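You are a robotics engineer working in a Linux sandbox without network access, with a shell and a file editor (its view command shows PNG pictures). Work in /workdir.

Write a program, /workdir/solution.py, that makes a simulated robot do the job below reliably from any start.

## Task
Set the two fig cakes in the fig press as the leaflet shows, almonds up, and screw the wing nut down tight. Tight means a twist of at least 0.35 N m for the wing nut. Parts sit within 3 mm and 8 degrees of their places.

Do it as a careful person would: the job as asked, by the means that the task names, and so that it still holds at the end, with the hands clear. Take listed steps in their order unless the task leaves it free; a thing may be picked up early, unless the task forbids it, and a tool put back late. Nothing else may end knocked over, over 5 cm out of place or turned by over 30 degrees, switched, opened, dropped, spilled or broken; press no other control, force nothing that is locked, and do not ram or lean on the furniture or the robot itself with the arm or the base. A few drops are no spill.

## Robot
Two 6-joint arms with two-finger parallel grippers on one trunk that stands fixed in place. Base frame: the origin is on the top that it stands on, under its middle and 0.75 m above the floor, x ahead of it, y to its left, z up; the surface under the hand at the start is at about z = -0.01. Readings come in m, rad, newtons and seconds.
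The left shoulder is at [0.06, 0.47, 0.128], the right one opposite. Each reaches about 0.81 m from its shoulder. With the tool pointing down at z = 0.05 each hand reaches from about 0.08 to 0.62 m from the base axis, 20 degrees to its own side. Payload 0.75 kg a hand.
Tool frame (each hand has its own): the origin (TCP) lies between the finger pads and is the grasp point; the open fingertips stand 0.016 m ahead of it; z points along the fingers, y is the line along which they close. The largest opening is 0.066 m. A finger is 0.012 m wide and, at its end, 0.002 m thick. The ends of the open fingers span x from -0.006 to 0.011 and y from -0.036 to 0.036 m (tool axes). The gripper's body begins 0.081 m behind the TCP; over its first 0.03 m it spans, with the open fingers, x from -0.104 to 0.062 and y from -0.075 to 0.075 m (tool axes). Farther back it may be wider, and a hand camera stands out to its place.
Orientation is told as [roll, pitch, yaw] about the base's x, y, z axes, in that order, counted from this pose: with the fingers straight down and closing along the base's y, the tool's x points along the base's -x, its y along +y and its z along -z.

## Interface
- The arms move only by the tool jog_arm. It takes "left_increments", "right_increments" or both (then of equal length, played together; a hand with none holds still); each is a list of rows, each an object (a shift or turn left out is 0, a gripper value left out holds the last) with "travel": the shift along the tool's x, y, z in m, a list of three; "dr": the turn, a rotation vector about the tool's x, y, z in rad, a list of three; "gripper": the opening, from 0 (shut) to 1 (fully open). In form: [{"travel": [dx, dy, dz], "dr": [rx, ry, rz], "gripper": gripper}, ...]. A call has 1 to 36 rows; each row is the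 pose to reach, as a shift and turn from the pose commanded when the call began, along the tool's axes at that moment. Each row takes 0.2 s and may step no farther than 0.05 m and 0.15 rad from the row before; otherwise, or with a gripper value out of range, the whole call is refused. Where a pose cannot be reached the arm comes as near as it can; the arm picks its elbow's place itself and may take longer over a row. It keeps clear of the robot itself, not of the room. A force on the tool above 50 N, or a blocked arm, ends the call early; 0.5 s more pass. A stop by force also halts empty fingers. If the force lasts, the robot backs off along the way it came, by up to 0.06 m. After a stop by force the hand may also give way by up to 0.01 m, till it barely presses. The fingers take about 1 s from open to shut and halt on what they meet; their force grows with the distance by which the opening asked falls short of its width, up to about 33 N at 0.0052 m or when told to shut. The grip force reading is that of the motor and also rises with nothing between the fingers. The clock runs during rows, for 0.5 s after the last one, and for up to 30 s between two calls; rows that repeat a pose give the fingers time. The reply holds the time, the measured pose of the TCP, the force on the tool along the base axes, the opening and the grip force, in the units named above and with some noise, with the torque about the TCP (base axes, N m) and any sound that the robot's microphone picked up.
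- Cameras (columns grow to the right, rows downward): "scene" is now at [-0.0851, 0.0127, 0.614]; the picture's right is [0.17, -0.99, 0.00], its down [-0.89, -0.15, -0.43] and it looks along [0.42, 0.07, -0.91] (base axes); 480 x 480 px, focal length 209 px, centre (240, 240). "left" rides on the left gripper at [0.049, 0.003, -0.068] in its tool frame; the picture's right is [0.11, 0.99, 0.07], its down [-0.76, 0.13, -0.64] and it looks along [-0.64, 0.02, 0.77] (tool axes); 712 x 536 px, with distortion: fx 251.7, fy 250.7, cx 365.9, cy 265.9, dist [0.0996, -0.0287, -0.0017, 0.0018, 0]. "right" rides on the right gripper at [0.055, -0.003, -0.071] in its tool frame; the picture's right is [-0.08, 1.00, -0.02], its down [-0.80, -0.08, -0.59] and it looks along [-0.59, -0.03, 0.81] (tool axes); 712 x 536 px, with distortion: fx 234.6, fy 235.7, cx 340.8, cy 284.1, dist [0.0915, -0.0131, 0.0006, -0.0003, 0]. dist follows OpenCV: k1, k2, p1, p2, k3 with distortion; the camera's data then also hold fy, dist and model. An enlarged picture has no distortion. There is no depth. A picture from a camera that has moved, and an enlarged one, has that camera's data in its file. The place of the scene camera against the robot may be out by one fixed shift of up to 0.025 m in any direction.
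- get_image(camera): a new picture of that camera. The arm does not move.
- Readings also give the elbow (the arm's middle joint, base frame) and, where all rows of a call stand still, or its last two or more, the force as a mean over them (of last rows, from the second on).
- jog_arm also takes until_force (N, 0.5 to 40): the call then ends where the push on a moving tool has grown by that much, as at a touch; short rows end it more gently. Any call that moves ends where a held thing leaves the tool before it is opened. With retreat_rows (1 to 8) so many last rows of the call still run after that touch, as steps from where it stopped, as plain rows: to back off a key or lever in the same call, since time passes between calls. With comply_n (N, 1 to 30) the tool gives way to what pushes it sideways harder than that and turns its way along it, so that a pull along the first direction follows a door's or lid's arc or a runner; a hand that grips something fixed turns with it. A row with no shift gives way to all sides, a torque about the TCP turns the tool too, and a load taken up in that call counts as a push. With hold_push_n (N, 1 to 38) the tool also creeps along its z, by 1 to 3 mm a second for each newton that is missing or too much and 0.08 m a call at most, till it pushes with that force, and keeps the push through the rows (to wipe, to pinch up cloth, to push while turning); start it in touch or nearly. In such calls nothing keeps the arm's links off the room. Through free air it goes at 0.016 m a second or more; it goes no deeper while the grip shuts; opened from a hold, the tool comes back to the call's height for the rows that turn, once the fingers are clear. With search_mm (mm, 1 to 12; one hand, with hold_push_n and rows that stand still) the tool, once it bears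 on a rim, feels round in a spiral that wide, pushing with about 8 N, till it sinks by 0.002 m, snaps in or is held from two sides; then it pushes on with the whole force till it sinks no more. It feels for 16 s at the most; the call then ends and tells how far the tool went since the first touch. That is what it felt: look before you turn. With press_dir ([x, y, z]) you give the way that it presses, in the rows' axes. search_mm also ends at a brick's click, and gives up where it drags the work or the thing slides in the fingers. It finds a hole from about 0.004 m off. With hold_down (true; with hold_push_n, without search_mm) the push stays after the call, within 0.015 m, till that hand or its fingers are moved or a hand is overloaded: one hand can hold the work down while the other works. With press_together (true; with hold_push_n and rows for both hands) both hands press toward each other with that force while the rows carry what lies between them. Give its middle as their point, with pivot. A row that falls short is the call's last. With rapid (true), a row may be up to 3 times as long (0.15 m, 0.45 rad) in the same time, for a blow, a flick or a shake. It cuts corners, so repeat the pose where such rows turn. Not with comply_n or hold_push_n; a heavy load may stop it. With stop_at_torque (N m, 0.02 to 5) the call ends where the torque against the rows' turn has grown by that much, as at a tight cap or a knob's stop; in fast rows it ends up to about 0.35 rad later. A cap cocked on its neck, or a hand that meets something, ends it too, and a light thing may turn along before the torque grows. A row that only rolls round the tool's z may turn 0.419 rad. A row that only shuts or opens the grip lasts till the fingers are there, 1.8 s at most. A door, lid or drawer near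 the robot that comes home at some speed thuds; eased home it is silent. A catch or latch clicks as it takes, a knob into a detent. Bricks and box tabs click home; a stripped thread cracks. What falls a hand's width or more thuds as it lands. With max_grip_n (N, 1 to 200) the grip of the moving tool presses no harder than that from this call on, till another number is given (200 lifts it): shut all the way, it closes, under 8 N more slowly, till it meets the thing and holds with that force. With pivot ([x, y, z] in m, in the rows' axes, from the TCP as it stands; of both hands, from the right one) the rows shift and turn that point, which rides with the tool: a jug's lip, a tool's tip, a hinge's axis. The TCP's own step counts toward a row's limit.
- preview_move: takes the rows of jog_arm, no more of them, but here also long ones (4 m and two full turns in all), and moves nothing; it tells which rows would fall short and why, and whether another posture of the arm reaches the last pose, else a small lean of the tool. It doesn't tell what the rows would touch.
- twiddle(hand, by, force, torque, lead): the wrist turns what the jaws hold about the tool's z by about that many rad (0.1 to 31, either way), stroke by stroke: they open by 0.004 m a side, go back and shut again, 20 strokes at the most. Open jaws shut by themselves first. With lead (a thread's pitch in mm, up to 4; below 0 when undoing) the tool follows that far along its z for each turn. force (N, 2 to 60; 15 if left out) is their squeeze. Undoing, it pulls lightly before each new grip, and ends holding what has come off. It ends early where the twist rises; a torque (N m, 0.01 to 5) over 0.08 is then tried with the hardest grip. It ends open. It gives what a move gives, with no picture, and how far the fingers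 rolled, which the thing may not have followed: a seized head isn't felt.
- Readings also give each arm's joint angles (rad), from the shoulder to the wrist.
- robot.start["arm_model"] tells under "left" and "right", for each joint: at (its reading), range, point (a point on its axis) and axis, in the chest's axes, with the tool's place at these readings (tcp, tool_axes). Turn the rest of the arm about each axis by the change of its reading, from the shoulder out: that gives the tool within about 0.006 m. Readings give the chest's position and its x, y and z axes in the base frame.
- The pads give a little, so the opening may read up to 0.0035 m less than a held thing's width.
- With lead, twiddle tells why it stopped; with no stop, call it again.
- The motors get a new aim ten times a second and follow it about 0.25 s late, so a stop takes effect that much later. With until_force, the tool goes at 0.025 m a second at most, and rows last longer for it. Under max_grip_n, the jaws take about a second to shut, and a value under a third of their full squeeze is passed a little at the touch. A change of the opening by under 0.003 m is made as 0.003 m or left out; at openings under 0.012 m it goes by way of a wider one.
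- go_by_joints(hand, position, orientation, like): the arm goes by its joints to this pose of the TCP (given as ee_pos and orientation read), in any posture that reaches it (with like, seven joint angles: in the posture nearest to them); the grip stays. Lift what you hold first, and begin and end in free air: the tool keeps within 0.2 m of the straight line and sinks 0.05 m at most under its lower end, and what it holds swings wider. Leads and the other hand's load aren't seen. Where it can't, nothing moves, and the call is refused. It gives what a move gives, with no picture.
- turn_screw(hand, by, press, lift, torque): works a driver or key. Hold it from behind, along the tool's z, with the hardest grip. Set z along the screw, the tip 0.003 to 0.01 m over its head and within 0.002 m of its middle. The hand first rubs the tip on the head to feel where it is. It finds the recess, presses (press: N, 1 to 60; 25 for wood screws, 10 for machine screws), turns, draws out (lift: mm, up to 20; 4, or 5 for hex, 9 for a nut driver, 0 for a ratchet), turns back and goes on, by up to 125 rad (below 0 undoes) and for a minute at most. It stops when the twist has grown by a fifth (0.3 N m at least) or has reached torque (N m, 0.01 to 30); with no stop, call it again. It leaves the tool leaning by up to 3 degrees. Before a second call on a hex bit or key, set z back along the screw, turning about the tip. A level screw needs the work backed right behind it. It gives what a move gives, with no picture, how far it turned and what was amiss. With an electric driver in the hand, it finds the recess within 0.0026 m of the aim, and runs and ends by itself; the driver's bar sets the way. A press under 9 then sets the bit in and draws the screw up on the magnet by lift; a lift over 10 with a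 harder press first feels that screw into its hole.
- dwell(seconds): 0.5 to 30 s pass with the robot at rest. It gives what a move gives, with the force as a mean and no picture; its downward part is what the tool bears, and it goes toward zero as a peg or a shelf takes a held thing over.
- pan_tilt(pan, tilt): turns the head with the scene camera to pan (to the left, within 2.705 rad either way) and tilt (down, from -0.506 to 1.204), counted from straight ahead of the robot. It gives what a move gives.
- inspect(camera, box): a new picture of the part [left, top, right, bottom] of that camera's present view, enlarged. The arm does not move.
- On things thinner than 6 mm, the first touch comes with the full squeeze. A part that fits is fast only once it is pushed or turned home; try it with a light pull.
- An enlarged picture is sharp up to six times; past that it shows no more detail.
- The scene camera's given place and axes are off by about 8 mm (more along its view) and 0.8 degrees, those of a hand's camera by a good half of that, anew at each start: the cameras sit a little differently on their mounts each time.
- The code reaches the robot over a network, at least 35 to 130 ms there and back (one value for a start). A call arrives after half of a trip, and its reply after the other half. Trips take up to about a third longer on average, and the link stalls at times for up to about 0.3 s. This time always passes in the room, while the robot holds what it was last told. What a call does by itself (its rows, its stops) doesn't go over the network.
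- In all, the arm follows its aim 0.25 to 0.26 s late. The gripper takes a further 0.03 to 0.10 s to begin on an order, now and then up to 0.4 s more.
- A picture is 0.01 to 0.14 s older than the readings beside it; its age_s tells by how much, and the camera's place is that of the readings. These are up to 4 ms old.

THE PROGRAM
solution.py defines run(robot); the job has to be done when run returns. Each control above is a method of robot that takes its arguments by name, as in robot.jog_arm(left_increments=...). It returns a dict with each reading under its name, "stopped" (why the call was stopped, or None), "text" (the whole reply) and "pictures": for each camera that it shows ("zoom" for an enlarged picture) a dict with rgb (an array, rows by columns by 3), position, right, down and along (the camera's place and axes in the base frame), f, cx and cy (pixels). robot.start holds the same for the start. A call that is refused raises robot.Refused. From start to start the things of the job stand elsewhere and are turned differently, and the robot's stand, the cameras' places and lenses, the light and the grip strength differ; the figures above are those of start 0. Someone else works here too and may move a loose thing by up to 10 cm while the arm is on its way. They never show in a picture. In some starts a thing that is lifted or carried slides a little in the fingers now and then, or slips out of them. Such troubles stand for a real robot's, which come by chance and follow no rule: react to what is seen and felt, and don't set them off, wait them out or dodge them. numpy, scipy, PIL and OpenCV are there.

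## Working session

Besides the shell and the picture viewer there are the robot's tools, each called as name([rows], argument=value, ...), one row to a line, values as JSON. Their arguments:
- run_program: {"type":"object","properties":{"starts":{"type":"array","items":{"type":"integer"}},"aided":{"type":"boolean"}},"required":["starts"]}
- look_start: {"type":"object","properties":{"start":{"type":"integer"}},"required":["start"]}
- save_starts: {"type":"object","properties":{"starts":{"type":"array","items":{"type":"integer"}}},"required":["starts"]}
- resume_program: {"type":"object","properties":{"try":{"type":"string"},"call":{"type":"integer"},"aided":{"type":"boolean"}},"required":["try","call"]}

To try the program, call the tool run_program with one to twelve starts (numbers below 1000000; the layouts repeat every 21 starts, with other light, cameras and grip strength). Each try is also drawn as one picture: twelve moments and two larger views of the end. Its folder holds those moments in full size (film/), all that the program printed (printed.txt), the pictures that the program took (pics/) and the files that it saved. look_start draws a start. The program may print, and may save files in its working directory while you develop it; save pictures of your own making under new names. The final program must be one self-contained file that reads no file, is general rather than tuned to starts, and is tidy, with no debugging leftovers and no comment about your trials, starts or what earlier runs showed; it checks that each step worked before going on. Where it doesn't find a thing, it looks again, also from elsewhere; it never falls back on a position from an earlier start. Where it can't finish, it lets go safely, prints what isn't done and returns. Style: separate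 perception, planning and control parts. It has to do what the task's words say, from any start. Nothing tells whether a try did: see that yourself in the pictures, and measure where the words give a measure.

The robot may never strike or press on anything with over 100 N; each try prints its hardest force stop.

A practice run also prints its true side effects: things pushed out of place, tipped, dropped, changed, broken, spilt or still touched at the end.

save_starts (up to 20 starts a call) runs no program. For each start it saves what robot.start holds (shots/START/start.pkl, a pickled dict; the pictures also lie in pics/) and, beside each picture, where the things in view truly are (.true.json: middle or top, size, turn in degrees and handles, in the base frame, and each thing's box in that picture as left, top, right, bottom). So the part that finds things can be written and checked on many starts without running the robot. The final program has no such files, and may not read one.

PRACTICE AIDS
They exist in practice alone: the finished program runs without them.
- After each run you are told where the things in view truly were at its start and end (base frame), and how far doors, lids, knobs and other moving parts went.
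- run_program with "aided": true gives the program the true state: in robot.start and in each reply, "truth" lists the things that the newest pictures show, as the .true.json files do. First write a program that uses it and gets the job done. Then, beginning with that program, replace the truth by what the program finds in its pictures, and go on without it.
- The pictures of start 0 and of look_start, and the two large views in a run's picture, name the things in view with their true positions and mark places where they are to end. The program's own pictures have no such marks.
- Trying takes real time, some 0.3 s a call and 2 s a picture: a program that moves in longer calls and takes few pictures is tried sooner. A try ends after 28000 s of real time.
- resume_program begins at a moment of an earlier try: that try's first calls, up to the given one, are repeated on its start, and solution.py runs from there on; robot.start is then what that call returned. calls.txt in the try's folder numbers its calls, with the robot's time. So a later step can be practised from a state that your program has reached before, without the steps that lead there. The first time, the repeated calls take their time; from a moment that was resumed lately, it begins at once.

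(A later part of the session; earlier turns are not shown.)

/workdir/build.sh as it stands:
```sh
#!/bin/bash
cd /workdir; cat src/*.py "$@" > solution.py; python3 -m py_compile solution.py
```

```bash
cd /workdir && cat src/10_parts.py src/70_press.py src/45_leaflet.py src/25_fit.py
```

```text
# ======================================================================================
# The things of the job, drawn in mm at their nominal size, each with its foot at z = 0
# ======================================================================================

def mirrored(outline):
    return [np.array(outline) * (side, 1) for side in SIDES]


def oval(x, z, long, short):
    angles = np.arange(16) * np.pi / 8
    return np.column_stack([x + long * np.cos(angles), short * np.sin(angles), np.full(16, z)])


def leaflet_print():
    """Points on and around the leaflet's face, and whether there is white paper at each."""
    x, up = np.mgrid[-245:246:14, -35:340:14].reshape(2, -1)
    sheet, *drawings = [(left < x) & (x < right) & (low < up) & (up < high) for left, right, low, high in (
        (-210, 210, 0, 301), (23, 179, 13, 78), (-140, -62, 22, 72), (-183, -113, 193, 225), (-97, 60, 97, 115))]
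    return np.column_stack([x, up * np.sin(28 * DEG), up * np.cos(28 * DEG)]), sheet & ~np.any(drawings, axis=0)


def boss(x):
    return [Drum((25.7, PLATE_TOP), (25.7, BOSS_TOP - 1.4), x=x, foot_shows=False),
            Drum((25.7, BOSS_TOP - 1.4), (24.6, BOSS_TOP), x=x, foot_shows=False)]


PLATE_TOP, BOSS_TOP, BOSS_X, STUD_TOP = 28, 34, 70, 167.5
CAKE_WIDTH, CAKE_TOP, ALMOND_RING = 50, 26.2, 13.5
STUD_TIP = [Drum((4, 148), (4, STUD_TOP - 3), foot_shows=False),
            Drum((4, STUD_TOP - 3), (2.7, STUD_TOP), foot_shows=False)]
ALMONDS = [line for axes in about(2, np.arange(5) * 72 * DEG)
           for line in loop(oval(ALMOND_RING, CAKE_TOP + 0.6, 5.8, 3.4) @ axes.T)]

PEGS = [Drum((3, 8), (3, 24)), Drum((4, 8), (4, 22), x=65)]

SHAPES = {
    "base": [box((-124.2, 124.2), (-54.4, 54.4), (0, PLATE_TOP - 2)), *boss(BOSS_X), *boss(-BOSS_X),
             Drum((11.1, PLATE_TOP), (11.1, 31), foot_shows=False),
             Drum((3.8, 31), (3.9, 148), foot_shows=False), *STUD_TIP],
    "mould": [Drum((29.4, 0), (29.4, 48), bore=27)],
    "cake": [Drum((25, 0), (25, 24)), Drum((25, 24), (23, CAKE_TOP), foot_shows=False, marks=ALMONDS)],
    "follower": [Drum((25.5, 0), (25.5, 17)), box((-15, 15), (-10.5, 10.5), (17, 34)),
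                 *[extruded(cheek, 0, -15, 15) for cheek in mirrored(
                     [(10.4, 17), (19.9, 17), (19.9, 44.5), (18.4, 46), (11.9, 46), (10.4, 44.5)])]],
    "bar": [box((-100, 100), (-10, 10), (0, 18), loop(oval(0, 18, 4.7, 4.7)) + loop(oval(0, 0, 4.7, 4.7)))],
    "spring": [Drum((8.7, 0), (8.7, 30), bore=4.7)],
    "washer": [Drum((13, 0), (13, 5), bore=4.5)],
    "nut": [Drum((10.3, 0), (9, 14.7), bore=4.3),
            *[extruded(wing, 1, -1.65, 1.65) for wing in mirrored(
                [(8, 3.2), (19.2, 5.5), (27, 16.7), (24.5, 26), (15.8, 26), (8, 11.3)])]],
    "peg board": [box((-100, 100), (-40, 40), (0, 8))],
    "fig board": [box((-85, 85), (-44.5, 44.5), (0, 10))],
    "crock": [Drum((62, 0), (86, 73)), Drum((86, 73), (74, 145), bore=64, foot_shows=False)],
    "leaflet": [extruded([(0, 0), (192, 0), (141.4, 266)], 0, -210, 210)],
}

# The turn about its own z after which a thing looks the same again; 0 for round things.
PERIODS = {"base": np.pi, "mould": 0, "cake": 72 * DEG, "follower": np.pi, "bar": np.pi, "spring": 0,
           "washer": 0, "nut": np.pi, "peg board": np.pi, "fig board": np.pi, "crock": 0}


def finger_pieces(width, first, second):
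    """Both fingers between two cuts, each given as x from, x to, inner y, outer y and z."""
    def cut(side, x0, x1, inner, outer, z):
        return [(x, side * (width / MM / 2 + y), z)
                for x, y in ((x0, inner), (x1, inner), (x1, outer), (x0, outer))]

    return [Prism(cut(side, *first), cut(side, *second)) for side in SIDES]


OPENING = 66 * MM
FINGER_TIP, FINGER_KNUCKLE, FINGER_ROOT = (
    (-1.3, 8.7, 0, 0.2, 16), (-18.2, 17.6, 4.6, 23.6, -31), (-30, 33, 7.8, 25.5, -64))
HAND_BODY = [box((-36, 20), (-74, 74), (-100, -64)), box((-108, -36), (-25, 25), (-135, -81)),
             Drum((42, -230), (42, -100))]
HAND_CAMERA = box((40, 64), (-12, 12), (-95, -64))
ARM_FOOT = [box((-160, 106), (-110, 110), (-10, -4)), Drum((108, 0), (108, 76)), Drum((80, 0), (80, 95)),
            Drum((58, 0), (58, 170)), box((-160, 0), (-55, 55), (0, 75))]
MAST = [Drum((52, -10), (52, 50)), extruded([(35, 0), (-130, 600), (-200, 600), (-35, 0)], 1, -35, 35)]
ROBOT_BODY = [Thing("robot", ARM_FOOT, pose((0.06, y, 0))) for y in 0.47 * SIDES] + [Thing("robot", MAST, pose())]


def hand_shape(width):
    return (finger_pieces(width, FINGER_TIP, FINGER_KNUCKLE)
            + finger_pieces(width, FINGER_KNUCKLE, FINGER_ROOT) + HAND_BODY)


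# ======================================================================================
# Control: putting parts into the press
# ======================================================================================

class Fitter(Worker):
    """Guides a held part into its seat, and sees whether it sits there."""

    def aim_at_seat(self, arm, place):
        """Looks at what will guide the load, and tells the seat as this arm's camera sees it."""
        world = self.world
        seat = place.seat(world.base)
        tool = raised(self.tool_for(arm, seat), 20 * MM)
        if place.kind == "mould":
            views = self.look(arm, replace(world.base, solids=boss(place.x)), tool, 45 * MM)
            world.move_press(self.refit(world.base, views, freedom(1.5 * MM, 1 * MM, yaw=0.5 * DEG)))
            return place.seat(world.base)
        if place.x:
            guide = min((thing for thing in world.press if thing.kind == "mould"),
                        key=lambda thing: np.linalg.norm(thing.position - seat.frame[:3, 3]))
            meant = guide.at(replace(PLACES[0], x=place.x).seat(world.base).frame)
        else:
            guide = meant = replace(world.base, kind="stud", solids=STUD_TIP)
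        found = self.refit(guide, self.look(arm, guide, tool), freedom(1.5 * MM, 1 * MM))
        return replace(seat, frame=shifted(seat.frame, found.middle() - meant.middle()))

    def present(self, arm, place):
        """Brings the load just over what guides it; tells its seat, and the tool's pose to let go at."""
        seat = self.aim_at_seat(arm, place)
        for last in (False, True):
            tool = self.tool_for(arm, seat)
            entry = raised(tool, seat.entry - self.fall(arm, tool, seat))
            self.travel(arm, raised(entry, 20 * MM))
            if not last:
                self.see_load(arm)
        arm.approach(raised(entry, 1.5 * MM), free=7 * MM, within=0.4 * MM)
        return seat, tool

    def insert(self, arm, place):
        for _ in range(3):
            seat, tool = self.present(arm, place)
            beyond = 1.5 * MM * (self.fall(arm, tool, seat) < 0.5 * MM)
            if arm.press_down(raised(tool, -beyond), gentle=8 * MM) < 5.5 * MM:
                thing = self.let_go(arm)
                thing.frame = shifted(thing.frame, thing.at(seat.frame).middle() - thing.middle())
                self.travel(arm, arm.goal)
                return self.check(arm, thing, seat, arm.goal)
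            self.back_out(arm)
        raise Trouble(f"the {place.kind} did not go in")

    def check(self, arm, thing, seat, tool):
        """Looks, from near a tool pose, whether a loose part sits in its seat or has stuck over it."""
        arm.open_to(OPENING)
        views = self.look(arm, thing, tool, 20 * MM)
        try:
            found = self.recognise(thing, views, freedom(1 * MM, 1.5 * MM, 1.5 * DEG, 3 * DEG))
        except Trouble:
            doubt = freedom(1.5 * MM, 3 * MM, 8 * DEG, 10 * DEG)
            turns = pose(rotation=about(2, np.arange(0, PERIODS[thing.kind] or 0.1, 30 * DEG)))
            guesses = [thing.at(raised(thing.frame @ spin, height)) for spin in turns
                       for height in np.arange(0, seat.entry + 5 * MM, 7 * MM)]
            found = self.recognise(best_fit(guesses, views, doubt, self.neighbours(thing)), views, doubt / 2, thing)
        thing.frame = found.frame
        if not seat.holds(thing):
            raise Trouble(f"the {thing.kind} does not sit in its place")
        self.world.loose.remove(thing)
        self.world.press.append(thing)


class Screwer(Fitter):
    """Runs the wing nut down and tightens it."""

    # Readings of the twist, in N m. They take in the wrist's own friction, and the stack under
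    # the nut settles, so they lie well over the twist that counts as tight.
    SEATED, ENOUGH, HELD, AIM = 0.15, 0.55, 0.78, 0.95
    PUSH = 26

    @staticmethod
    def nut_tool(arm, nut):
        """The upright pose around the nut's hub from which the wrist has room to turn it."""
        hub = pose(nut.outward((0, 0, 9.5)) + PAD[2] * UP, about(2, yaw_of(nut.frame)) @ TOOL_DOWN)
        roll = arm.kin.solve(hub)[5]
        return hub @ pose(rotation=about(2, wrap(roll + 1.15, np.pi) - 1.15 - roll))

    def see_nut(self, nut, views, doubt):
        """The nut as pictures show it, also where it has not turned along with the fingers."""
        doubt, others = np.vstack([doubt, freedom(yaw=8 * DEG)]), self.neighbours(nut)
        turned = best_fit(map(nut.at, nut.frame @ pose(rotation=about(2, np.arange(0, 180, 15) * DEG))),
                          views, doubt, others)
        expected = best_fit([nut], views, doubt, others)
        return self.refit(turned if turned.quality > expected.quality + 0.03 else expected, views, doubt / 2, nut)

    def find_nut(self, arm, nut):
        """Looks at the nut from above; where it has shifted, so has the whole press."""
        views = self.look(arm, nut, raised(self.nut_tool(arm, nut), 45 * MM), 20 * MM)
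        found = self.see_nut(nut, views, freedom(3 * MM, 1.5 * MM))
        base = self.world.base
        self.world.move_press(base.at(shifted(base.frame, (found.position - nut.position) * LEVEL)))
        nut.frame = found.frame

    def screw(self, arm, nut):
        """Screws the nut down tight, and sees whether it has got down to the washer."""
        arm.open_to(OPENING)
        self.find_nut(arm, nut)
        for _ in range(4):
            self.travel(arm, raised(self.nut_tool(arm, nut), 40 * MM))
            arm.approach(self.nut_tool(arm, nut), free=27 * MM)
            try:
                self.run_down(arm, nut)
                tight = self.tighten(arm)
            finally:
                arm.give_way()
                arm.push_down(0)
                arm.open_to(OPENING)
            arm.rise(35 * MM)
            self.find_nut(arm, nut)
            if tight and self.world.base.inward(nut.position)[2] < NUT_DOWN + 4:
                return
        raise Trouble("the nut does not get tight")

    def run_down(self, arm, nut):
        """Turns the nut, in half turns, until it bears; its wings pass between the open fingers."""
        for _ in range(20):
            arm.grip(GRIP_FORCES["nut"])
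            if not 12 * MM < arm.width < 24 * MM:
                raise Trouble("the fingers did not close on the nut")
            start = arm.angles[5]
            arm.push_down(self.PUSH / 2)
            bears = arm.twist(1.4 - start, PITCH / 2, stop_at_torque=self.SEATED)
            turned = arm.angles[5] - start
            nut.frame = nut.frame @ pose(-turned / (2 * np.pi) * PITCH * UP, about(2, -turned))
            if bears:
                return
            arm.push_down(0)
            arm.open_to(OPENING)
            if arm.twist(arm.kin.solve(self.nut_tool(arm, nut))[5] - arm.wanted[5], stop_at_torque=0.1):
                raise Trouble("the open fingers met the nut")
            found = self.see_nut(nut, [self.glance(arm, nut)], freedom(1 * MM, 0.7 * MM))
            nut.frame = shifted(found.frame, -np.clip(found.position - nut.position, -1 * MM, 1 * MM))
            arm.settle(self.nut_tool(arm, nut))
        raise Trouble("the nut does not come to bear")

    def press_yaw(self, arm):
        """How far the press is seen to be turned from where it is known to stand."""
        bar = next(thing for thing in self.world.press if thing.kind == "bar")
        found = fit(bar, [self.glance(arm, bar)], freedom(level=2 * MM, yaw=4 * DEG), self.neighbours(bar))
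        return wrap(yaw_of(found.frame) - yaw_of(bar.frame))

    def tighten(self, arm):
        """Turns on in small steps, pushing down so that the press stays put; tells whether the twist held."""
        arm.grip(200)
        arm.push_down(self.PUSH)
        yaw, strained, twists = self.press_yaw(arm), 0.0, []
        while arm.wanted[5] < 2.9:
            if arm.reading("wrist_torque")[2] > self.AIM:
                arm.rest(1.5)
                if arm.reading("wrist_torque")[2] > self.HELD:
                    return True
            twists.append(arm.reading("wrist_torque")[2])
            if strained > 7 * DEG:
                strained = 0.0
                if abs(self.press_yaw(arm) - yaw) > 4 * DEG:
                    return np.median(twists[-3:]) > self.ENOUGH
            before = arm.angles[5]
            if arm.twist(np.clip((self.AIM - twists[-1]) * 6, 1, 4) * DEG):
                break
            strained += (arm.angles[5] - before) * (twists[-1] > 0.3)
        return False


def overhead(kin, point):
    """An upright tool pose at a point, with the camera on the side away from the shoulder."""
    return pose(point, about(2, np.arctan2(*(point - kin.shoulder)[1::-1])) @ TOOL_DOWN)


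def lookout(kin, bearing, distance, spin, lean=0, roll=0):
    """A tool pose high over the table: its bearing from the shoulder toward the middle (degrees),
    its distance (m), and the tool's turn, lean and roll (degrees)."""
    side = np.sign(kin.shoulder[1])
    facing = about(2, -side * bearing * DEG)
    leaning = about(2, side * spin * DEG) @ about(0, side * roll * DEG) @ about(1, -lean * DEG)
    return pose(kin.shoulder * LEVEL + facing @ (distance, 0, 0.24), facing @ leaning @ TOOL_DOWN)


CALIBRATION_POSTURES = [(65, 0.3, 0, -20, 0), (75, 0.46, 0, 0, 0), (55, 0.42, 70, -10, -10),
                        (75, 0.36, 150, 0, 0), (60, 0.22, 60, 10, -15), (80, 0.25, -40, 20, 15),
                        (55, 0.34, -90, -20, 0), (70, 0.47, -160, -20, 0), (70, 0.5, -60, 5, 15)]
LOOKOUTS = [(42, 0.48, 30), (15, 0.38, 0), (70, 0.4, 40)]


@dataclass
class Place:
    """A place in the press: the part, its x on the base and its height there, the height at which
    the part first meets what guides it, and how far it may drop into the place (all in mm)."""

    kind: str
    x: float
    height: float
    entry: float
    drop: float = 0

    def seat(self, base):
        size = base.scale * MM
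        return Seat(base.frame @ pose((self.x * size, 0, self.height * size)),
                    (self.entry - self.height) * size, self.drop * size, plumb=self.kind == "nut")


# The places in the leaflet's order. The nut's is where its thread begins; it ends at NUT_DOWN.
PLACES = [*[Place("mould", x, PLATE_TOP, BOSS_TOP) for x in BOSS_X * SIDES],
          *[Place("cake", x, BOSS_TOP, 76, drop=34) for x in BOSS_X * SIDES],
          *[Place("follower", x, 62, 76) for x in BOSS_X * SIDES],
          Place("bar", 0, 96, STUD_TOP), Place("spring", 0, 114, STUD_TOP, drop=15),
          Place("washer", 0, 144, STUD_TOP, drop=10), Place("nut", 0, 156.3, STUD_TOP)]
NUT_DOWN, PITCH = 149, 1.25 * MM


def choose_part(world, kind, seat):
    """The loose part for a seat: one that has stuck over it, or else the one on its side."""
    side = np.sign(seat.frame[1, 3] - world.base.position[1])
    parts = [thing for thing in world.loose if thing.kind == kind]
    if not parts:
        raise Trouble(f"no {kind} was found")
    return max(parts, key=lambda thing: (np.linalg.norm((thing.middle() - seat.frame[:3, 3])[:2]) < 0.06,
                                         side * thing.position[1]))


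# ======================================================================================
# Perception: fitting a shape to the edges in pictures
# ======================================================================================

def find_edges(view, pixels, normals, reach, most=6):
    """Colour steps across each outline point: their offsets in pixels and strengths, 0 to 1."""
    offsets = np.arange(-int(reach) - 2, int(reach) + 3)
    spots = (pixels[:, None] + offsets[:, None] * normals[:, None]).astype(np.float32)
    dx, dy = [cv2.remap(slope, spots, None, cv2.INTER_LINEAR) for slope in slopes_of(view)]
    nx, ny = normals[:, 0, None, None], normals[:, 1, None, None]
    across = np.linalg.norm(dx * nx + dy * ny, axis=-1)
    along = np.linalg.norm(dy * nx - dx * ny, axis=-1)[:, 1:-1]
    before, here, after = across[:, :-2], across[:, 1:-1], across[:, 2:]
    step = np.maximum(here - 1.5 * along, 0) * (here > before) * (here >= after)
    places = offsets[1:-1] + np.clip(0.5 * (before - after) / (before - 2 * here + after - 1e-9), -1, 1)
    best = np.argsort(-step, axis=1)[:, :most]
    step = np.take_along_axis(step, best, axis=1)
    return np.take_along_axis(places, best, axis=1), step / (step + 0.015)


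def outline_evidence(thing, view, others, reach, spacing):
    """For each outline point in sight: how it moves with the thing, and the edges found near it.

    Moves are a shift, a turn and a growth about the thing's middle. Offsets are in m.
    """
    points, tangents = thing.outline(view.eye, spacing)
    seen = view.project(points)[1]
    for other in others:
        seen &= ~other.hides(points, view.eye)
    for rider in view.riders:
        seen &= ~rider.hides(points, view.eye, 0.8)
    points, tangents = points[seen], tangents[seen]
    if len(points) < 4:
        return None
    pixels = view.project(points)[0]
    flow = (view.project(points[:, None] + 1e-5 * np.eye(3))[0] - pixels[:, None]) / 1e-5
    normals = unit(np.einsum("ni,nij->nj", tangents, flow))[:, ::-1] * (1, -1)
    push = np.einsum("nij,nj->ni", flow, normals)
    pixel = 1 / np.linalg.norm(push, axis=1)
    push, arms = unit(push), points - thing.middle()
    moves = np.column_stack([push, np.cross(arms, push), np.sum(arms * push, axis=1)])
    places, strengths = find_edges(view, pixels, normals, max(reach / np.median(pixel), 3))
    return moves, places * pixel[:, None], strengths, pixel


def moved(thing, step):
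    middle = thing.middle()
    rotation, growth = turn(step[3:6]), 1 + step[6]
    position = middle + step[:3] + growth * rotation @ (thing.position - middle)
    return replace(thing, frame=pose(position, rotation @ thing.frame[:3, :3]),
                   scale=thing.scale * growth)


def best_random_step(moves, places, strengths, home, width, tolerance, rng):
    """Searches, with shrinking random steps, for the step that lays most points on edges."""
    best = np.zeros(moves.shape[1])
    span = np.abs(places).max() + 3 * tolerance
    marks = np.linspace(-span, span, 161)
    for shrink, count in ((1.0, 3000), (0.45, 800), (0.2, 800), (0.1, 400)):
        blurred = tolerance * (0.4 + 1.2 * shrink)
        table = np.max(strengths[..., None] * np.exp(
            -0.5 * ((places[..., None] - marks) / blurred) ** 2), axis=1)
        steps = np.vstack([best, best + width * shrink * rng.normal(size=(count, len(best)))])
        slots = np.clip((steps @ moves.T + span) * (80 / span) + 0.5, 0, 160).astype(int)
        scores = table[np.arange(len(table)), slots].mean(axis=1)
        best = steps[np.argmax(scores - 0.002 * np.sum((steps - home) ** 2, axis=1))]
    return best


def fit(thing, views, freedom, others=(), points=350, in_sight=0.15):
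    """Moves a thing until its outline lies on the pictures' edges.

    Each row of freedom is a likely error of the first guess: a shift, a turn and a growth.
    The quality of the result is the share of its outline that edges bear out.
    """
    rng = np.random.default_rng(0)
    others = [other for other in others if other is not thing]
    spacing = max(len(thing.outline(views[0].eye, 2.0)[0]) * 2.0 / points, 0.5)
    points = len(thing.outline(views[0].eye, spacing)[0])
    doubt = np.linalg.norm(freedom * ([1] * 3 + [0.7 * thing.radius()] * 4), axis=1).max()
    gone, quality = np.zeros(len(freedom)), 0.0
    for width in (1.0, 0.35, 0.12, 0.0, 0.0):
        found = [outline_evidence(thing, view, others, 3 * width * doubt + 1.2 * MM, spacing)
                 for view in views]
        if not any(found):
            return replace(thing, quality=0.0)
        moves, places, strengths, pixel = joined([part for part in found if part])
        moves, step = moves @ freedom.T, np.zeros(len(freedom))
        fine = np.hypot(0.6 * pixel, 0.15 * MM)
        if width:
            tolerance = max(0.3 * width * doubt, np.median(fine))
            step = best_random_step(moves, places, strengths, -gone, width, tolerance, rng)
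        for loose in (2.0, 1.5, 1.0, 1.0) if width < 0.2 else ():
            misses = places - (moves @ step)[:, None]
            support = strengths * np.exp(-0.5 * (misses / (loose * fine[:, None])) ** 2)
            miss = np.take_along_axis(misses, support.argmax(axis=1)[:, None], axis=1)[:, 0]
            weighted = moves.T * support.max(axis=1) / fine ** 2 * 0.3
            step = step + np.linalg.solve(weighted @ moves + np.eye(len(step)),
                                          weighted @ miss - gone - step)
            quality = support.max(axis=1).sum() / max(len(miss), in_sight * points)
        thing, gone = moved(thing, step @ freedom), gone + step
    return replace(thing, quality=quality)


def freedom(level=0.0, height=0.0, tilt=0.0, yaw=0.0, growth=0.0):
    rows = np.diag([level, level, height, tilt, tilt, yaw, growth])
    return rows[rows.any(axis=1)]


def along_sight(thing, camera, length):
    """The freedom of a thing to be nearer to a camera, or farther from it."""
    return np.append(length * unit(thing.middle() - camera[:3, 3]), np.zeros(4))


def best_fit(guesses, views, doubt, others=()):
    """The one of several first guesses that the pictures bear out best."""
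    return max((fit(guess, views, doubt, others, points=200) for guess in guesses),
               key=lambda found: found.quality)


def with_almonds(cake, views):
    """The cake, turned end for end and about its axis so that its almonds lie as they are seen."""
    ends = [cake, cake.at(cake.frame @ pose(CAKE_TOP * cake.scale * MM * UP, about(0, np.pi)))]
    near, view = max(itertools.product(ends, views),
                     key=lambda pair: pair[0].frame[:3, 2] @ unit(pair[1].eye - cake.middle()))
    angles = np.arange(0, 360, 6) * DEG
    colours = view.sample(near.outward(about(2, angles) @ (ALMOND_RING, 0, CAKE_TOP))[None])[0][0]
    wave = np.mean(np.log(colours + 10.0).mean(axis=-1) * np.exp(5j * angles))
    if abs(wave) < 0.05:
        return ends[near is cake]
    return near.at(near.frame @ pose(rotation=about(2, np.angle(wave) / 5)))
```

```bash
cd /workdir && ./build.sh && cat tools/strays.py tools/load.py tools/sub.py exp/drop.py exp/debug.py
```

```text
exec(open('/workdir/tools/load.py').read())
import re
def cases():
    for f in sorted(glob.glob('/workdir/runs/03[2-9]*/out.txt')):
        L=open(f).read()
        for m in re.finditer(r'DROP (\w+) at \[(.*?)\]\n(.*?) (\d+) +recover \n',L,re.S):
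            T=sum((eval(t) for t in re.findall(r'TRUTH (.*)',m.group(3))),[]); at=np.array(m.group(2).split(),float)
            if T: yield f.split('/')[-2],int(m.group(4)),m.group(1),T
def prepared(run,c):
    job,top=recover_inputs(run,c); w=job.world
    first=dload(min(glob.glob('/workdir/runs/%s/ck_*.pkl'%run),key=lambda f:int(f.split('_')[-1][:-4])))[0]
    w.changes=Changes(first_top(run,job),first.world.loose); w.keep_what_stands(top); return job,top
if __name__=='__main__':
    part,of=map(int,sys.argv[1:3])
    for run,c,kind,T in [x for x in cases() if len(sys.argv)==3 or str(x[1]) in sys.argv[3:]][part::of]:
        job,top=prepared(run,c); w=job.world; n=len(w.loose); t0=time.time(); a0=w._admit; tops=[]
        def a1(top,found,count): tops.extend('%s m%.1f'%(brief(t),w._merit(t,top.eye)) for t in found[:3]); a0(top,found,count)
        w._admit=a1; w.find_strays(top); out=[]
        for t in w.loose[n:]:
            e,tilt=min((np.linalg.norm(t.middle()-x[0]),x[2]) for x in T); out.append('%s err %.0f true t%d'%(brief(t),e/MM,tilt))
        print(run[-2:],c,kind,out,'%.0fs'%(time.time()-t0),tops if not out or e>0.012 else '',flush=True)
"""exec the current sources + debug harness in this namespace"""
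import glob
for f in sorted(glob.glob('/workdir/src/*.py')) + ['/workdir/exp/debug.py']:
    exec(compile(open(f).read(), f, 'exec'), globals())
def unlean(v):
    if v.rgb.ndim != 3: v.rgb = cv2.imdecode(v.rgb, 1)
    return v
def fits_of(run):
    fits, scene = dload('/workdir/runs/%s/fits.pkl' % run)
    return {f[0]: (f[1], [unlean(v) for v in f[2]], *f[3:]) for f in fits}, [(n, dict(p, rgb=cv2.imdecode(p['rgb'], 1))) for n, p in scene]
import json, os
def pic(f):
    d = json.load(open(f[:-4] + '.json')); d['rgb'] = cv2.imread(f)[..., ::-1]; return d
def calib_inputs(run):
    """scene view, tiles, and for each hand (angles, view) of the calibration, from a run's pictures"""
    n = int(run.split('start')[1]); P = sorted(glob.glob('/workdir/runs/%s/pics/*.png' % run), key=lambda f: int(os.path.basename(f).split('_')[0]))
    f = '/workdir/runs/%s/start.pkl' % run
    st = pickle.load(open(f if os.path.exists(f) else '/workdir/shots/%d/start.pkl' % n, 'rb'))
    kin = {h: Kinematics(st['arm_model'][h], st['chest position']) for h in HANDS}
    first = [i for i, f in enumerate(P) if f.endswith('left.png')][1]
    tiles = [View(pic(f)) for f in P[:first] if 'zoom' in f]; whole = View(pic([f for f in P if 'scene' in f][1])); shots = []
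    for h in HANDS:
        tool = pose(st[h + '_ee_pos'], Rotation.from_euler('xyz', st[h + '_orientation']).as_matrix() @ TOOL_DOWN)
        views = [View(pic(f)) for f in P if f.endswith(h + '.png')]; mount = inverse(tool) @ views[0].told
        shots += [(h, kin[h].solve(v.told @ inverse(mount)), v) for v in views[1:]]
    return kin, whole, tiles, shots
def calibrated(run):
    """calibration, whole view and tiles of a run (cached)"""
    kin, whole, tiles, shots = calib_inputs(run); f = '/workdir/runs/%s/cal.pkl' % run
    if not os.path.exists(f):
        c = Calibration(kin, tiles)
        for h in HANDS: c.add(h, [s[1:] for s in shots if s[0] == h][:9])
        c.polish(); pickle.dump((c.scene_camera, c.table), open(f, 'wb'))
    cam, table = pickle.load(open(f, 'rb'))
    for v in [whole] + tiles: v.frame = cam
    return table, whole, tiles
def show_top(top, things, name, lo, hi, zoom=2):
    a, b = [((np.array(p) - top.CORNER) / MM).astype(int) for p in (lo, hi)]
    im = cv2.resize(top.rgb[a[0]:b[0], a[1]:b[1], ::-1], None, fx=zoom, fy=zoom, interpolation=cv2.INTER_CUBIC); eye = top.frame[:3, 3]
    for t in things:
        p = t.outline(eye, 3.0)[0]; p = eye + (p - eye) * (eye[2] - top.height) / (eye[2] - p[:, 2:])
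        for u in ((p[:, :2] - top.CORNER) / MM - a + .5) * zoom - .5: cv2.circle(im, (int(u[1]), int(u[0])), 1, (0, 255, 0), -1)
    cv2.imwrite(name, im[::-1, ::-1])
def recover_inputs(run, call):
    """job at a recover checkpoint and the top view that it then took"""
    job, _, _ = dload('/workdir/runs/%s/ck_%d.pkl' % (run, call)); scene = [(n, p) for n, p in fits_of(run)[1] if n > call]
    k = next((i for i in range(1, len(scene)) if scene[i][0] > scene[i - 1][0] + 1), len(scene))
    return job, TopView([View(p, job.cameras.calibration.scene_camera) for _, p in scene[:k]], job.world.table)
def brief(t): return '%s %s t%.0f q%.2f' % (t.kind, np.round(t.middle() / MM).astype(int), tilt_of(t.frame) / DEG, t.quality)
def first_top(run, job):
    scene = fits_of(run)[1]; k = next((i for i in range(1, len(scene)) if scene[i][0] > scene[i - 1][0] + 1), len(scene))
    return TopView([View(p, job.cameras.calibration.scene_camera) for _, p in scene[1:k]], job.world.table)
def sub(f,a,b,n=1):
    f=f if f.startswith('/') else '/workdir/'+f
    s=open(f).read(); assert s.count(a)>=1,(f,a); open(f,'w').write(s.replace(a,b) if n==0 else s.replace(a,b,n))
def between(f,a,b,new):
    f='/workdir/'+f; s=open(f).read(); i=s.index(a); j=s.index(b,i+1) if b else len(s); open(f,'w').write(s[:i]+new+s[j:])

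def main(robot):
    rng = np.random.default_rng(int(abs(robot.start['left_force'][0] * 1e4 + robot.start['pictures']['scene']['f'] * 1e3)))
    todo = list(rng.choice(['mould', 'cake', 'follower', 'bar', 'spring', 'washer', 'nut'], 3, replace=False, p=np.array([3, 4, 3, 2, 3, 3, 3]) / 21)); log('DROPS', todo)
    f0 = Arm.follow
    def follow(a, path, pace=0.03):
        if a.load and a.load.kind in todo and len(path) > 30 and np.linalg.norm((a.kin.tool(path[-1]) - a.goal)[:2, 3]) > 0.06:
            todo.remove(a.load.kind); k = int(rng.uniform(0.15, 1) * len(path)); kind = a.load.kind
            f0(a, path[:k], pace); log('DROP', kind, 'at', a.tool[:3, 3] / MM)
            a._jog([{"gripper": min(1.0, (a.width + 4 * MM) / OPENING)}] * 3); a._jog([{"gripper": 0.0}] * 4); a._call('dwell', seconds=3)
            for cam in ('scene', a.hand):
                T = robot.get_image(camera=cam)['truth']
                T = T if isinstance(T, list) else sum((v if isinstance(v, list) else v.get('things', []) for v in T.values() if isinstance(v, (list, dict))), [])
                log('TRUTH', [(t['centre'], t['yaw'], t['tilt']) for t in T if kind in t['name']])
            a._check_load()
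        else: f0(a, path, pace)
    Arm.follow = follow; Job.SETBACKS = 12
    run_plain(robot)


# ---- development harness ----
import pickle, time, sys, traceback, functools
np.set_printoptions(precision=1, suppress=True, linewidth=200)
DBG = dict(n=0, calls=0, depth=0, fits=[], t0=time.time())
def log(*a): print('%4d' % DBG['calls'], ' ' * DBG['depth'], *a, flush=True)
def dpose(a, b):
    return 'd=%s r=%s' % ((b.middle() - a.middle()) / MM, turn_vector(b.frame[:3, :3] @ a.frame[:3, :3].T) / DEG)
def ddraw(v, t, others):
    im = (255 * (v.rgb[..., ::-1] / 255.) ** 0.8).astype(np.uint8).copy()
    p, _ = t.outline(v.eye, max(1.0, t.radius() / MM / 25)); px, s = v.project(p)
    for o in list(others) + v.riders: s &= ~o.hides(p, v.eye)
    for u in px[s]: cv2.circle(im, tuple(int(x) for x in np.round(u * 16)), 18, (0, 255, 0), -1, cv2.LINE_AA, 4)
    return im
def lean_view(v):
    w = copy.copy(v); w.__dict__.pop('slopes', None); w.rgb = cv2.imencode('.jpg', v.rgb, [1, 95])[1]; return w
def state(arm, tag):
    log(tag, 'tool', arm.tool[:3, 3] / MM, 'miss', arm.miss() / MM, 'q6 %.0f' % (arm.angles[5] / DEG), 'lag %.1f' % ((arm.aim - arm.angles)[5] / DEG), 'F', arm.reading('force'), 'T', arm.reading('wrist_torque').round(2).tolist(), 'w %.1f' % (arm.width / MM))
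def nut_truth(robot, hand):
    r = robot.get_image(camera=hand); T = r['truth']
    T = T if isinstance(T, list) else sum((v if isinstance(v, list) else v.get('things', []) for v in T.values() if isinstance(v, (list, dict))), [])
    log('TRUTH', [(t['name'][-4:], t['centre'], t['yaw'], t['tilt'], t['foot_top_z']) for t in T if t['name'] in ('wing nut', 'press base', 'brass washer')])
def install():
    G = globals(); fit0 = fit
    def fit1(thing, views, freedom, others=(), **k):
        out = fit0(thing, views, freedom, others, **k)
        if views[0].size[0] > 500 and thing.kind != 'fingers' and not k:
            DBG['n'] += 1
            log('fit#%d %s q=%.2f %s' % (DBG['n'], thing.kind, out.quality, dpose(thing, out)))
            cv2.imwrite('f%03d.jpg' % DBG['n'], np.hstack([cv2.resize(ddraw(v, out, [o for o in others if o is not thing]), (712, 536)) for v in views]))
            DBG['fits'].append((DBG['n'], copy.copy(thing), [lean_view(v) for v in views], freedom, [copy.copy(o) for o in others if o is not thing], copy.copy(out)))
        return out
    G['fit'] = fit1
    def wrap_(cls, name, before=None, after=None):
        if not hasattr(cls, name): return
        f = getattr(cls, name)
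        def g(self, *a, **k):
            if before: log(name, before(self, *a, **k))
            DBG['depth'] += 1
            try: r = f(self, *a, **k)
            finally: DBG['depth'] -= 1
            if after: log(name, '->', after(self, r))
            return r
        setattr(cls, name, g)
    TR = []
    def trace(self, r):
        s = ' '.join('%.0f:%.1f/%.1f/%.0f' % t for t in TR); TR.clear(); return '%s | %s F=%s' % ('' if r is None else np.round(r / MM, 1), s, self.reading('force'))
    s0 = Arm.slide
    def s1(self, *a, **k):
        s0(self, *a, **k); m = self.miss() / MM; TR.append((self.goal[2, 3] / MM, np.hypot(*m[:2]), -m[2], self.reading('force')[2]))
    Arm.slide = s1
    for n in ('approach', 'press_down', 'rise', 'wiggle'): wrap_(Arm, n, None, trace)
    wrap_(Calibration, 'polish', None, lambda s, r: '%s %s %s' % ([len(s.matches[i][0]) if i in s.matches else 0 for i in range(len(s.shots))], *[s._arm_errors(h)[:6] / DEG for h in HANDS]))
    wrap_(Arm, 'twist', None, lambda a, r: 'z %.1f miss %s q6 %.0f Fz %.0f Tz %.2f w %.1f' % (a.tool[2, 3] / MM, a.miss() / MM, a.angles[5] / DEG, a.reading('force')[2], a.reading('wrist_torque')[2], a.width / MM))
    wrap_(Arm, 'grip', None, lambda s, r: 'w=%.1f f=%s' % (s.width / MM, s.reading('finger_force')))
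    wrap_(Planner, 'next_move', None, lambda s, m: '%s cost %.1f lean %.0f w %.1f to %s' % (m.hand, m.cost, np.degrees(np.arccos(-m.grasp.frame[2, 2])) * np.sign(m.grasp.frame[2, 0]), m.grasp.width / MM, m.seat.frame[:3, 3] / MM))
    wrap_(Job, 'fill', lambda s, p: '======== %s %s  t=%.0f cpu=%.0f' % (p.kind, p.x, time.time() - DBG['t0'], time.process_time()) + checkpoint(s, '%d' % DBG['calls']))
    wrap_(Job, 'finish', lambda s: checkpoint(s, '%d' % DBG['calls']), lambda s, r: 'nut at %s' % s.world.base.inward(s.world.press[-1].position))
    wrap_(Job, 'recover', lambda s: checkpoint(s, '%d' % DBG['calls']))
    wrap_(Job, 'press_yaw', None, lambda s, r: '%.1f' % (r / DEG))
    wrap_(Job, 'tighten', None, lambda s, r: r)
    wrap_(Arm, 'push_down', lambda a, f: 'Tz %.2f Fz %.0f' % (a.reading('wrist_torque')[2], a.reading('force')[2]), lambda a, r: 'Tz %.2f Fz %.0f miss %s' % (a.reading('wrist_torque')[2], a.reading('force')[2], a.miss() / MM))
    h0 = Seat.holds
    def h1(s, t):
        e = inverse(s.frame) @ t.frame; r = h0(s, t)
        log('holds', t.kind, r, (t.middle() - t.at(s.frame).middle()) / MM, 'tilt %.1f spin %.1f' % (tilt_of(e) / DEG, wrap(yaw_of(e), np.pi) / DEG)); return r
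    Seat.holds = h1
    def t1(s, *a): Exception.__init__(s, *a); log('TROUBLE', *a, ' '.join('%.0f:%.1f/%.1f/%.0f' % t for t in TR[-12:])); TR.clear()
    Trouble.__init__ = t1
    wrap_(Job, 'see_load', None, lambda s, r: [(a.load.middle() / MM, a.load.frame[:3, 2] / DEG, 'w', a.width / MM) for a in s.arms.values() if a.load])
    wrap_(Job, 'aim_at_seat', None, lambda s, r: r.frame[:3, 3] / MM)
    for n in ('prepare', 'recover'):
        wrap_(Job, n, None, lambda s, r: 'scale %.3f table %.1f ' % (s.world.scale, s.world.table / MM) + ', '.join('%s %s t%.0f q%.2f' % (t.kind, np.round(t.middle() / MM).astype(int), tilt_of(t.frame) / DEG, t.quality) for t in (s.world.things[3:] if DBG["calls"] < 100 else s.world.loose[::-1] + s.world.press[:1])))
def checkpoint(job, name, extra=None):
    j = copy.copy(job); j.arms = {h: copy.copy(a) for h, a in job.arms.items()}; j.cameras = copy.copy(job.cameras); j.cameras.robot = None
    for a in j.arms.values(): a.robot = None
    c = j.cameras.calibration = copy.copy(job.cameras.calibration); c.shots = c.matches = c.reference = None
    c.top = View(dict(job.cameras.lenses['scene'], rgb=np.zeros((2, 2, 3))), c.top.frame)
    import io
    class P(pickle.Pickler):
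        def persistent_id(self, o): return o.__name__ if isinstance(o, type) and globals().get(o.__name__) is o else None
    with open('ck_%s.pkl' % name, 'wb') as f: P(f).dump((j, [e for e in extra or () if not isinstance(e, Arm)], DBG['calls']))
    return ''
def ddump(o, name):
    class P(pickle.Pickler):
        def persistent_id(self, o): return o.__name__ if isinstance(o, type) and globals().get(o.__name__) is o else None
    with open(name, 'wb') as f: P(f).dump(o)
def dload(name):
    class U(pickle.Unpickler):
        def persistent_load(self, n): return globals()[n]
    return U(open(name, 'rb')).load()
def restore(robot, name):
    job, extra, DBG['calls'] = dload(name); job.cameras.robot = robot
    for a in job.arms.values(): a.robot = robot
    return job, extra
class Spy:
    def __init__(self, robot): self.r = robot; self.start = robot.start; self.Refused = robot.Refused; self.scene = []
    def __getattr__(self, n):
        def f(**k):
            DBG['calls'] += 1; r = getattr(self.r, n)(**k)
            if k.get('camera') == 'scene':
                for p in r['pictures'].values(): self.scene.append((DBG['calls'], dict(p, rgb=cv2.imencode('.jpg', np.ascontiguousarray(p['rgb'], dtype=np.uint8), [1, 96])[1])))
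            odd = {key: v for key, v in r.items() if v and ('sound' in key or 'heard' in key or key == 'stopped' or 'short' in key)}
            odd.update({'text': l for l in r['text'].split('\n') if n != 'get_image' and n != 'inspect' and not l.startswith(('left', 'right', 'chest', 'head', 'clock', 'stopped'))})
            if odd: log('!!', n, odd)
            return r
        return f
Job.SETBACKS = 10
def main(robot): run_plain(robot)
run_plain = run
def run(robot):
    out = sys.stdout; sys.stdout = open('out.txt', 'w'); install(); spy = Spy(robot); pickle.dump({k: v for k, v in robot.start.items() if k != 'pictures'}, open('start.pkl', 'wb'))
    try: main(spy)
    except Exception: traceback.print_exc(file=sys.stdout)
    finally:
        log('end t=%.0f cpu=%.0f' % (time.time() - DBG['t0'], time.process_time())); ddump((DBG['fits'], spy.scene), 'fits.pkl'); sys.stdout = out
        print(''.join(l[:160].rstrip() + '\n' for l in open('out.txt').readlines()[-3:]))
```

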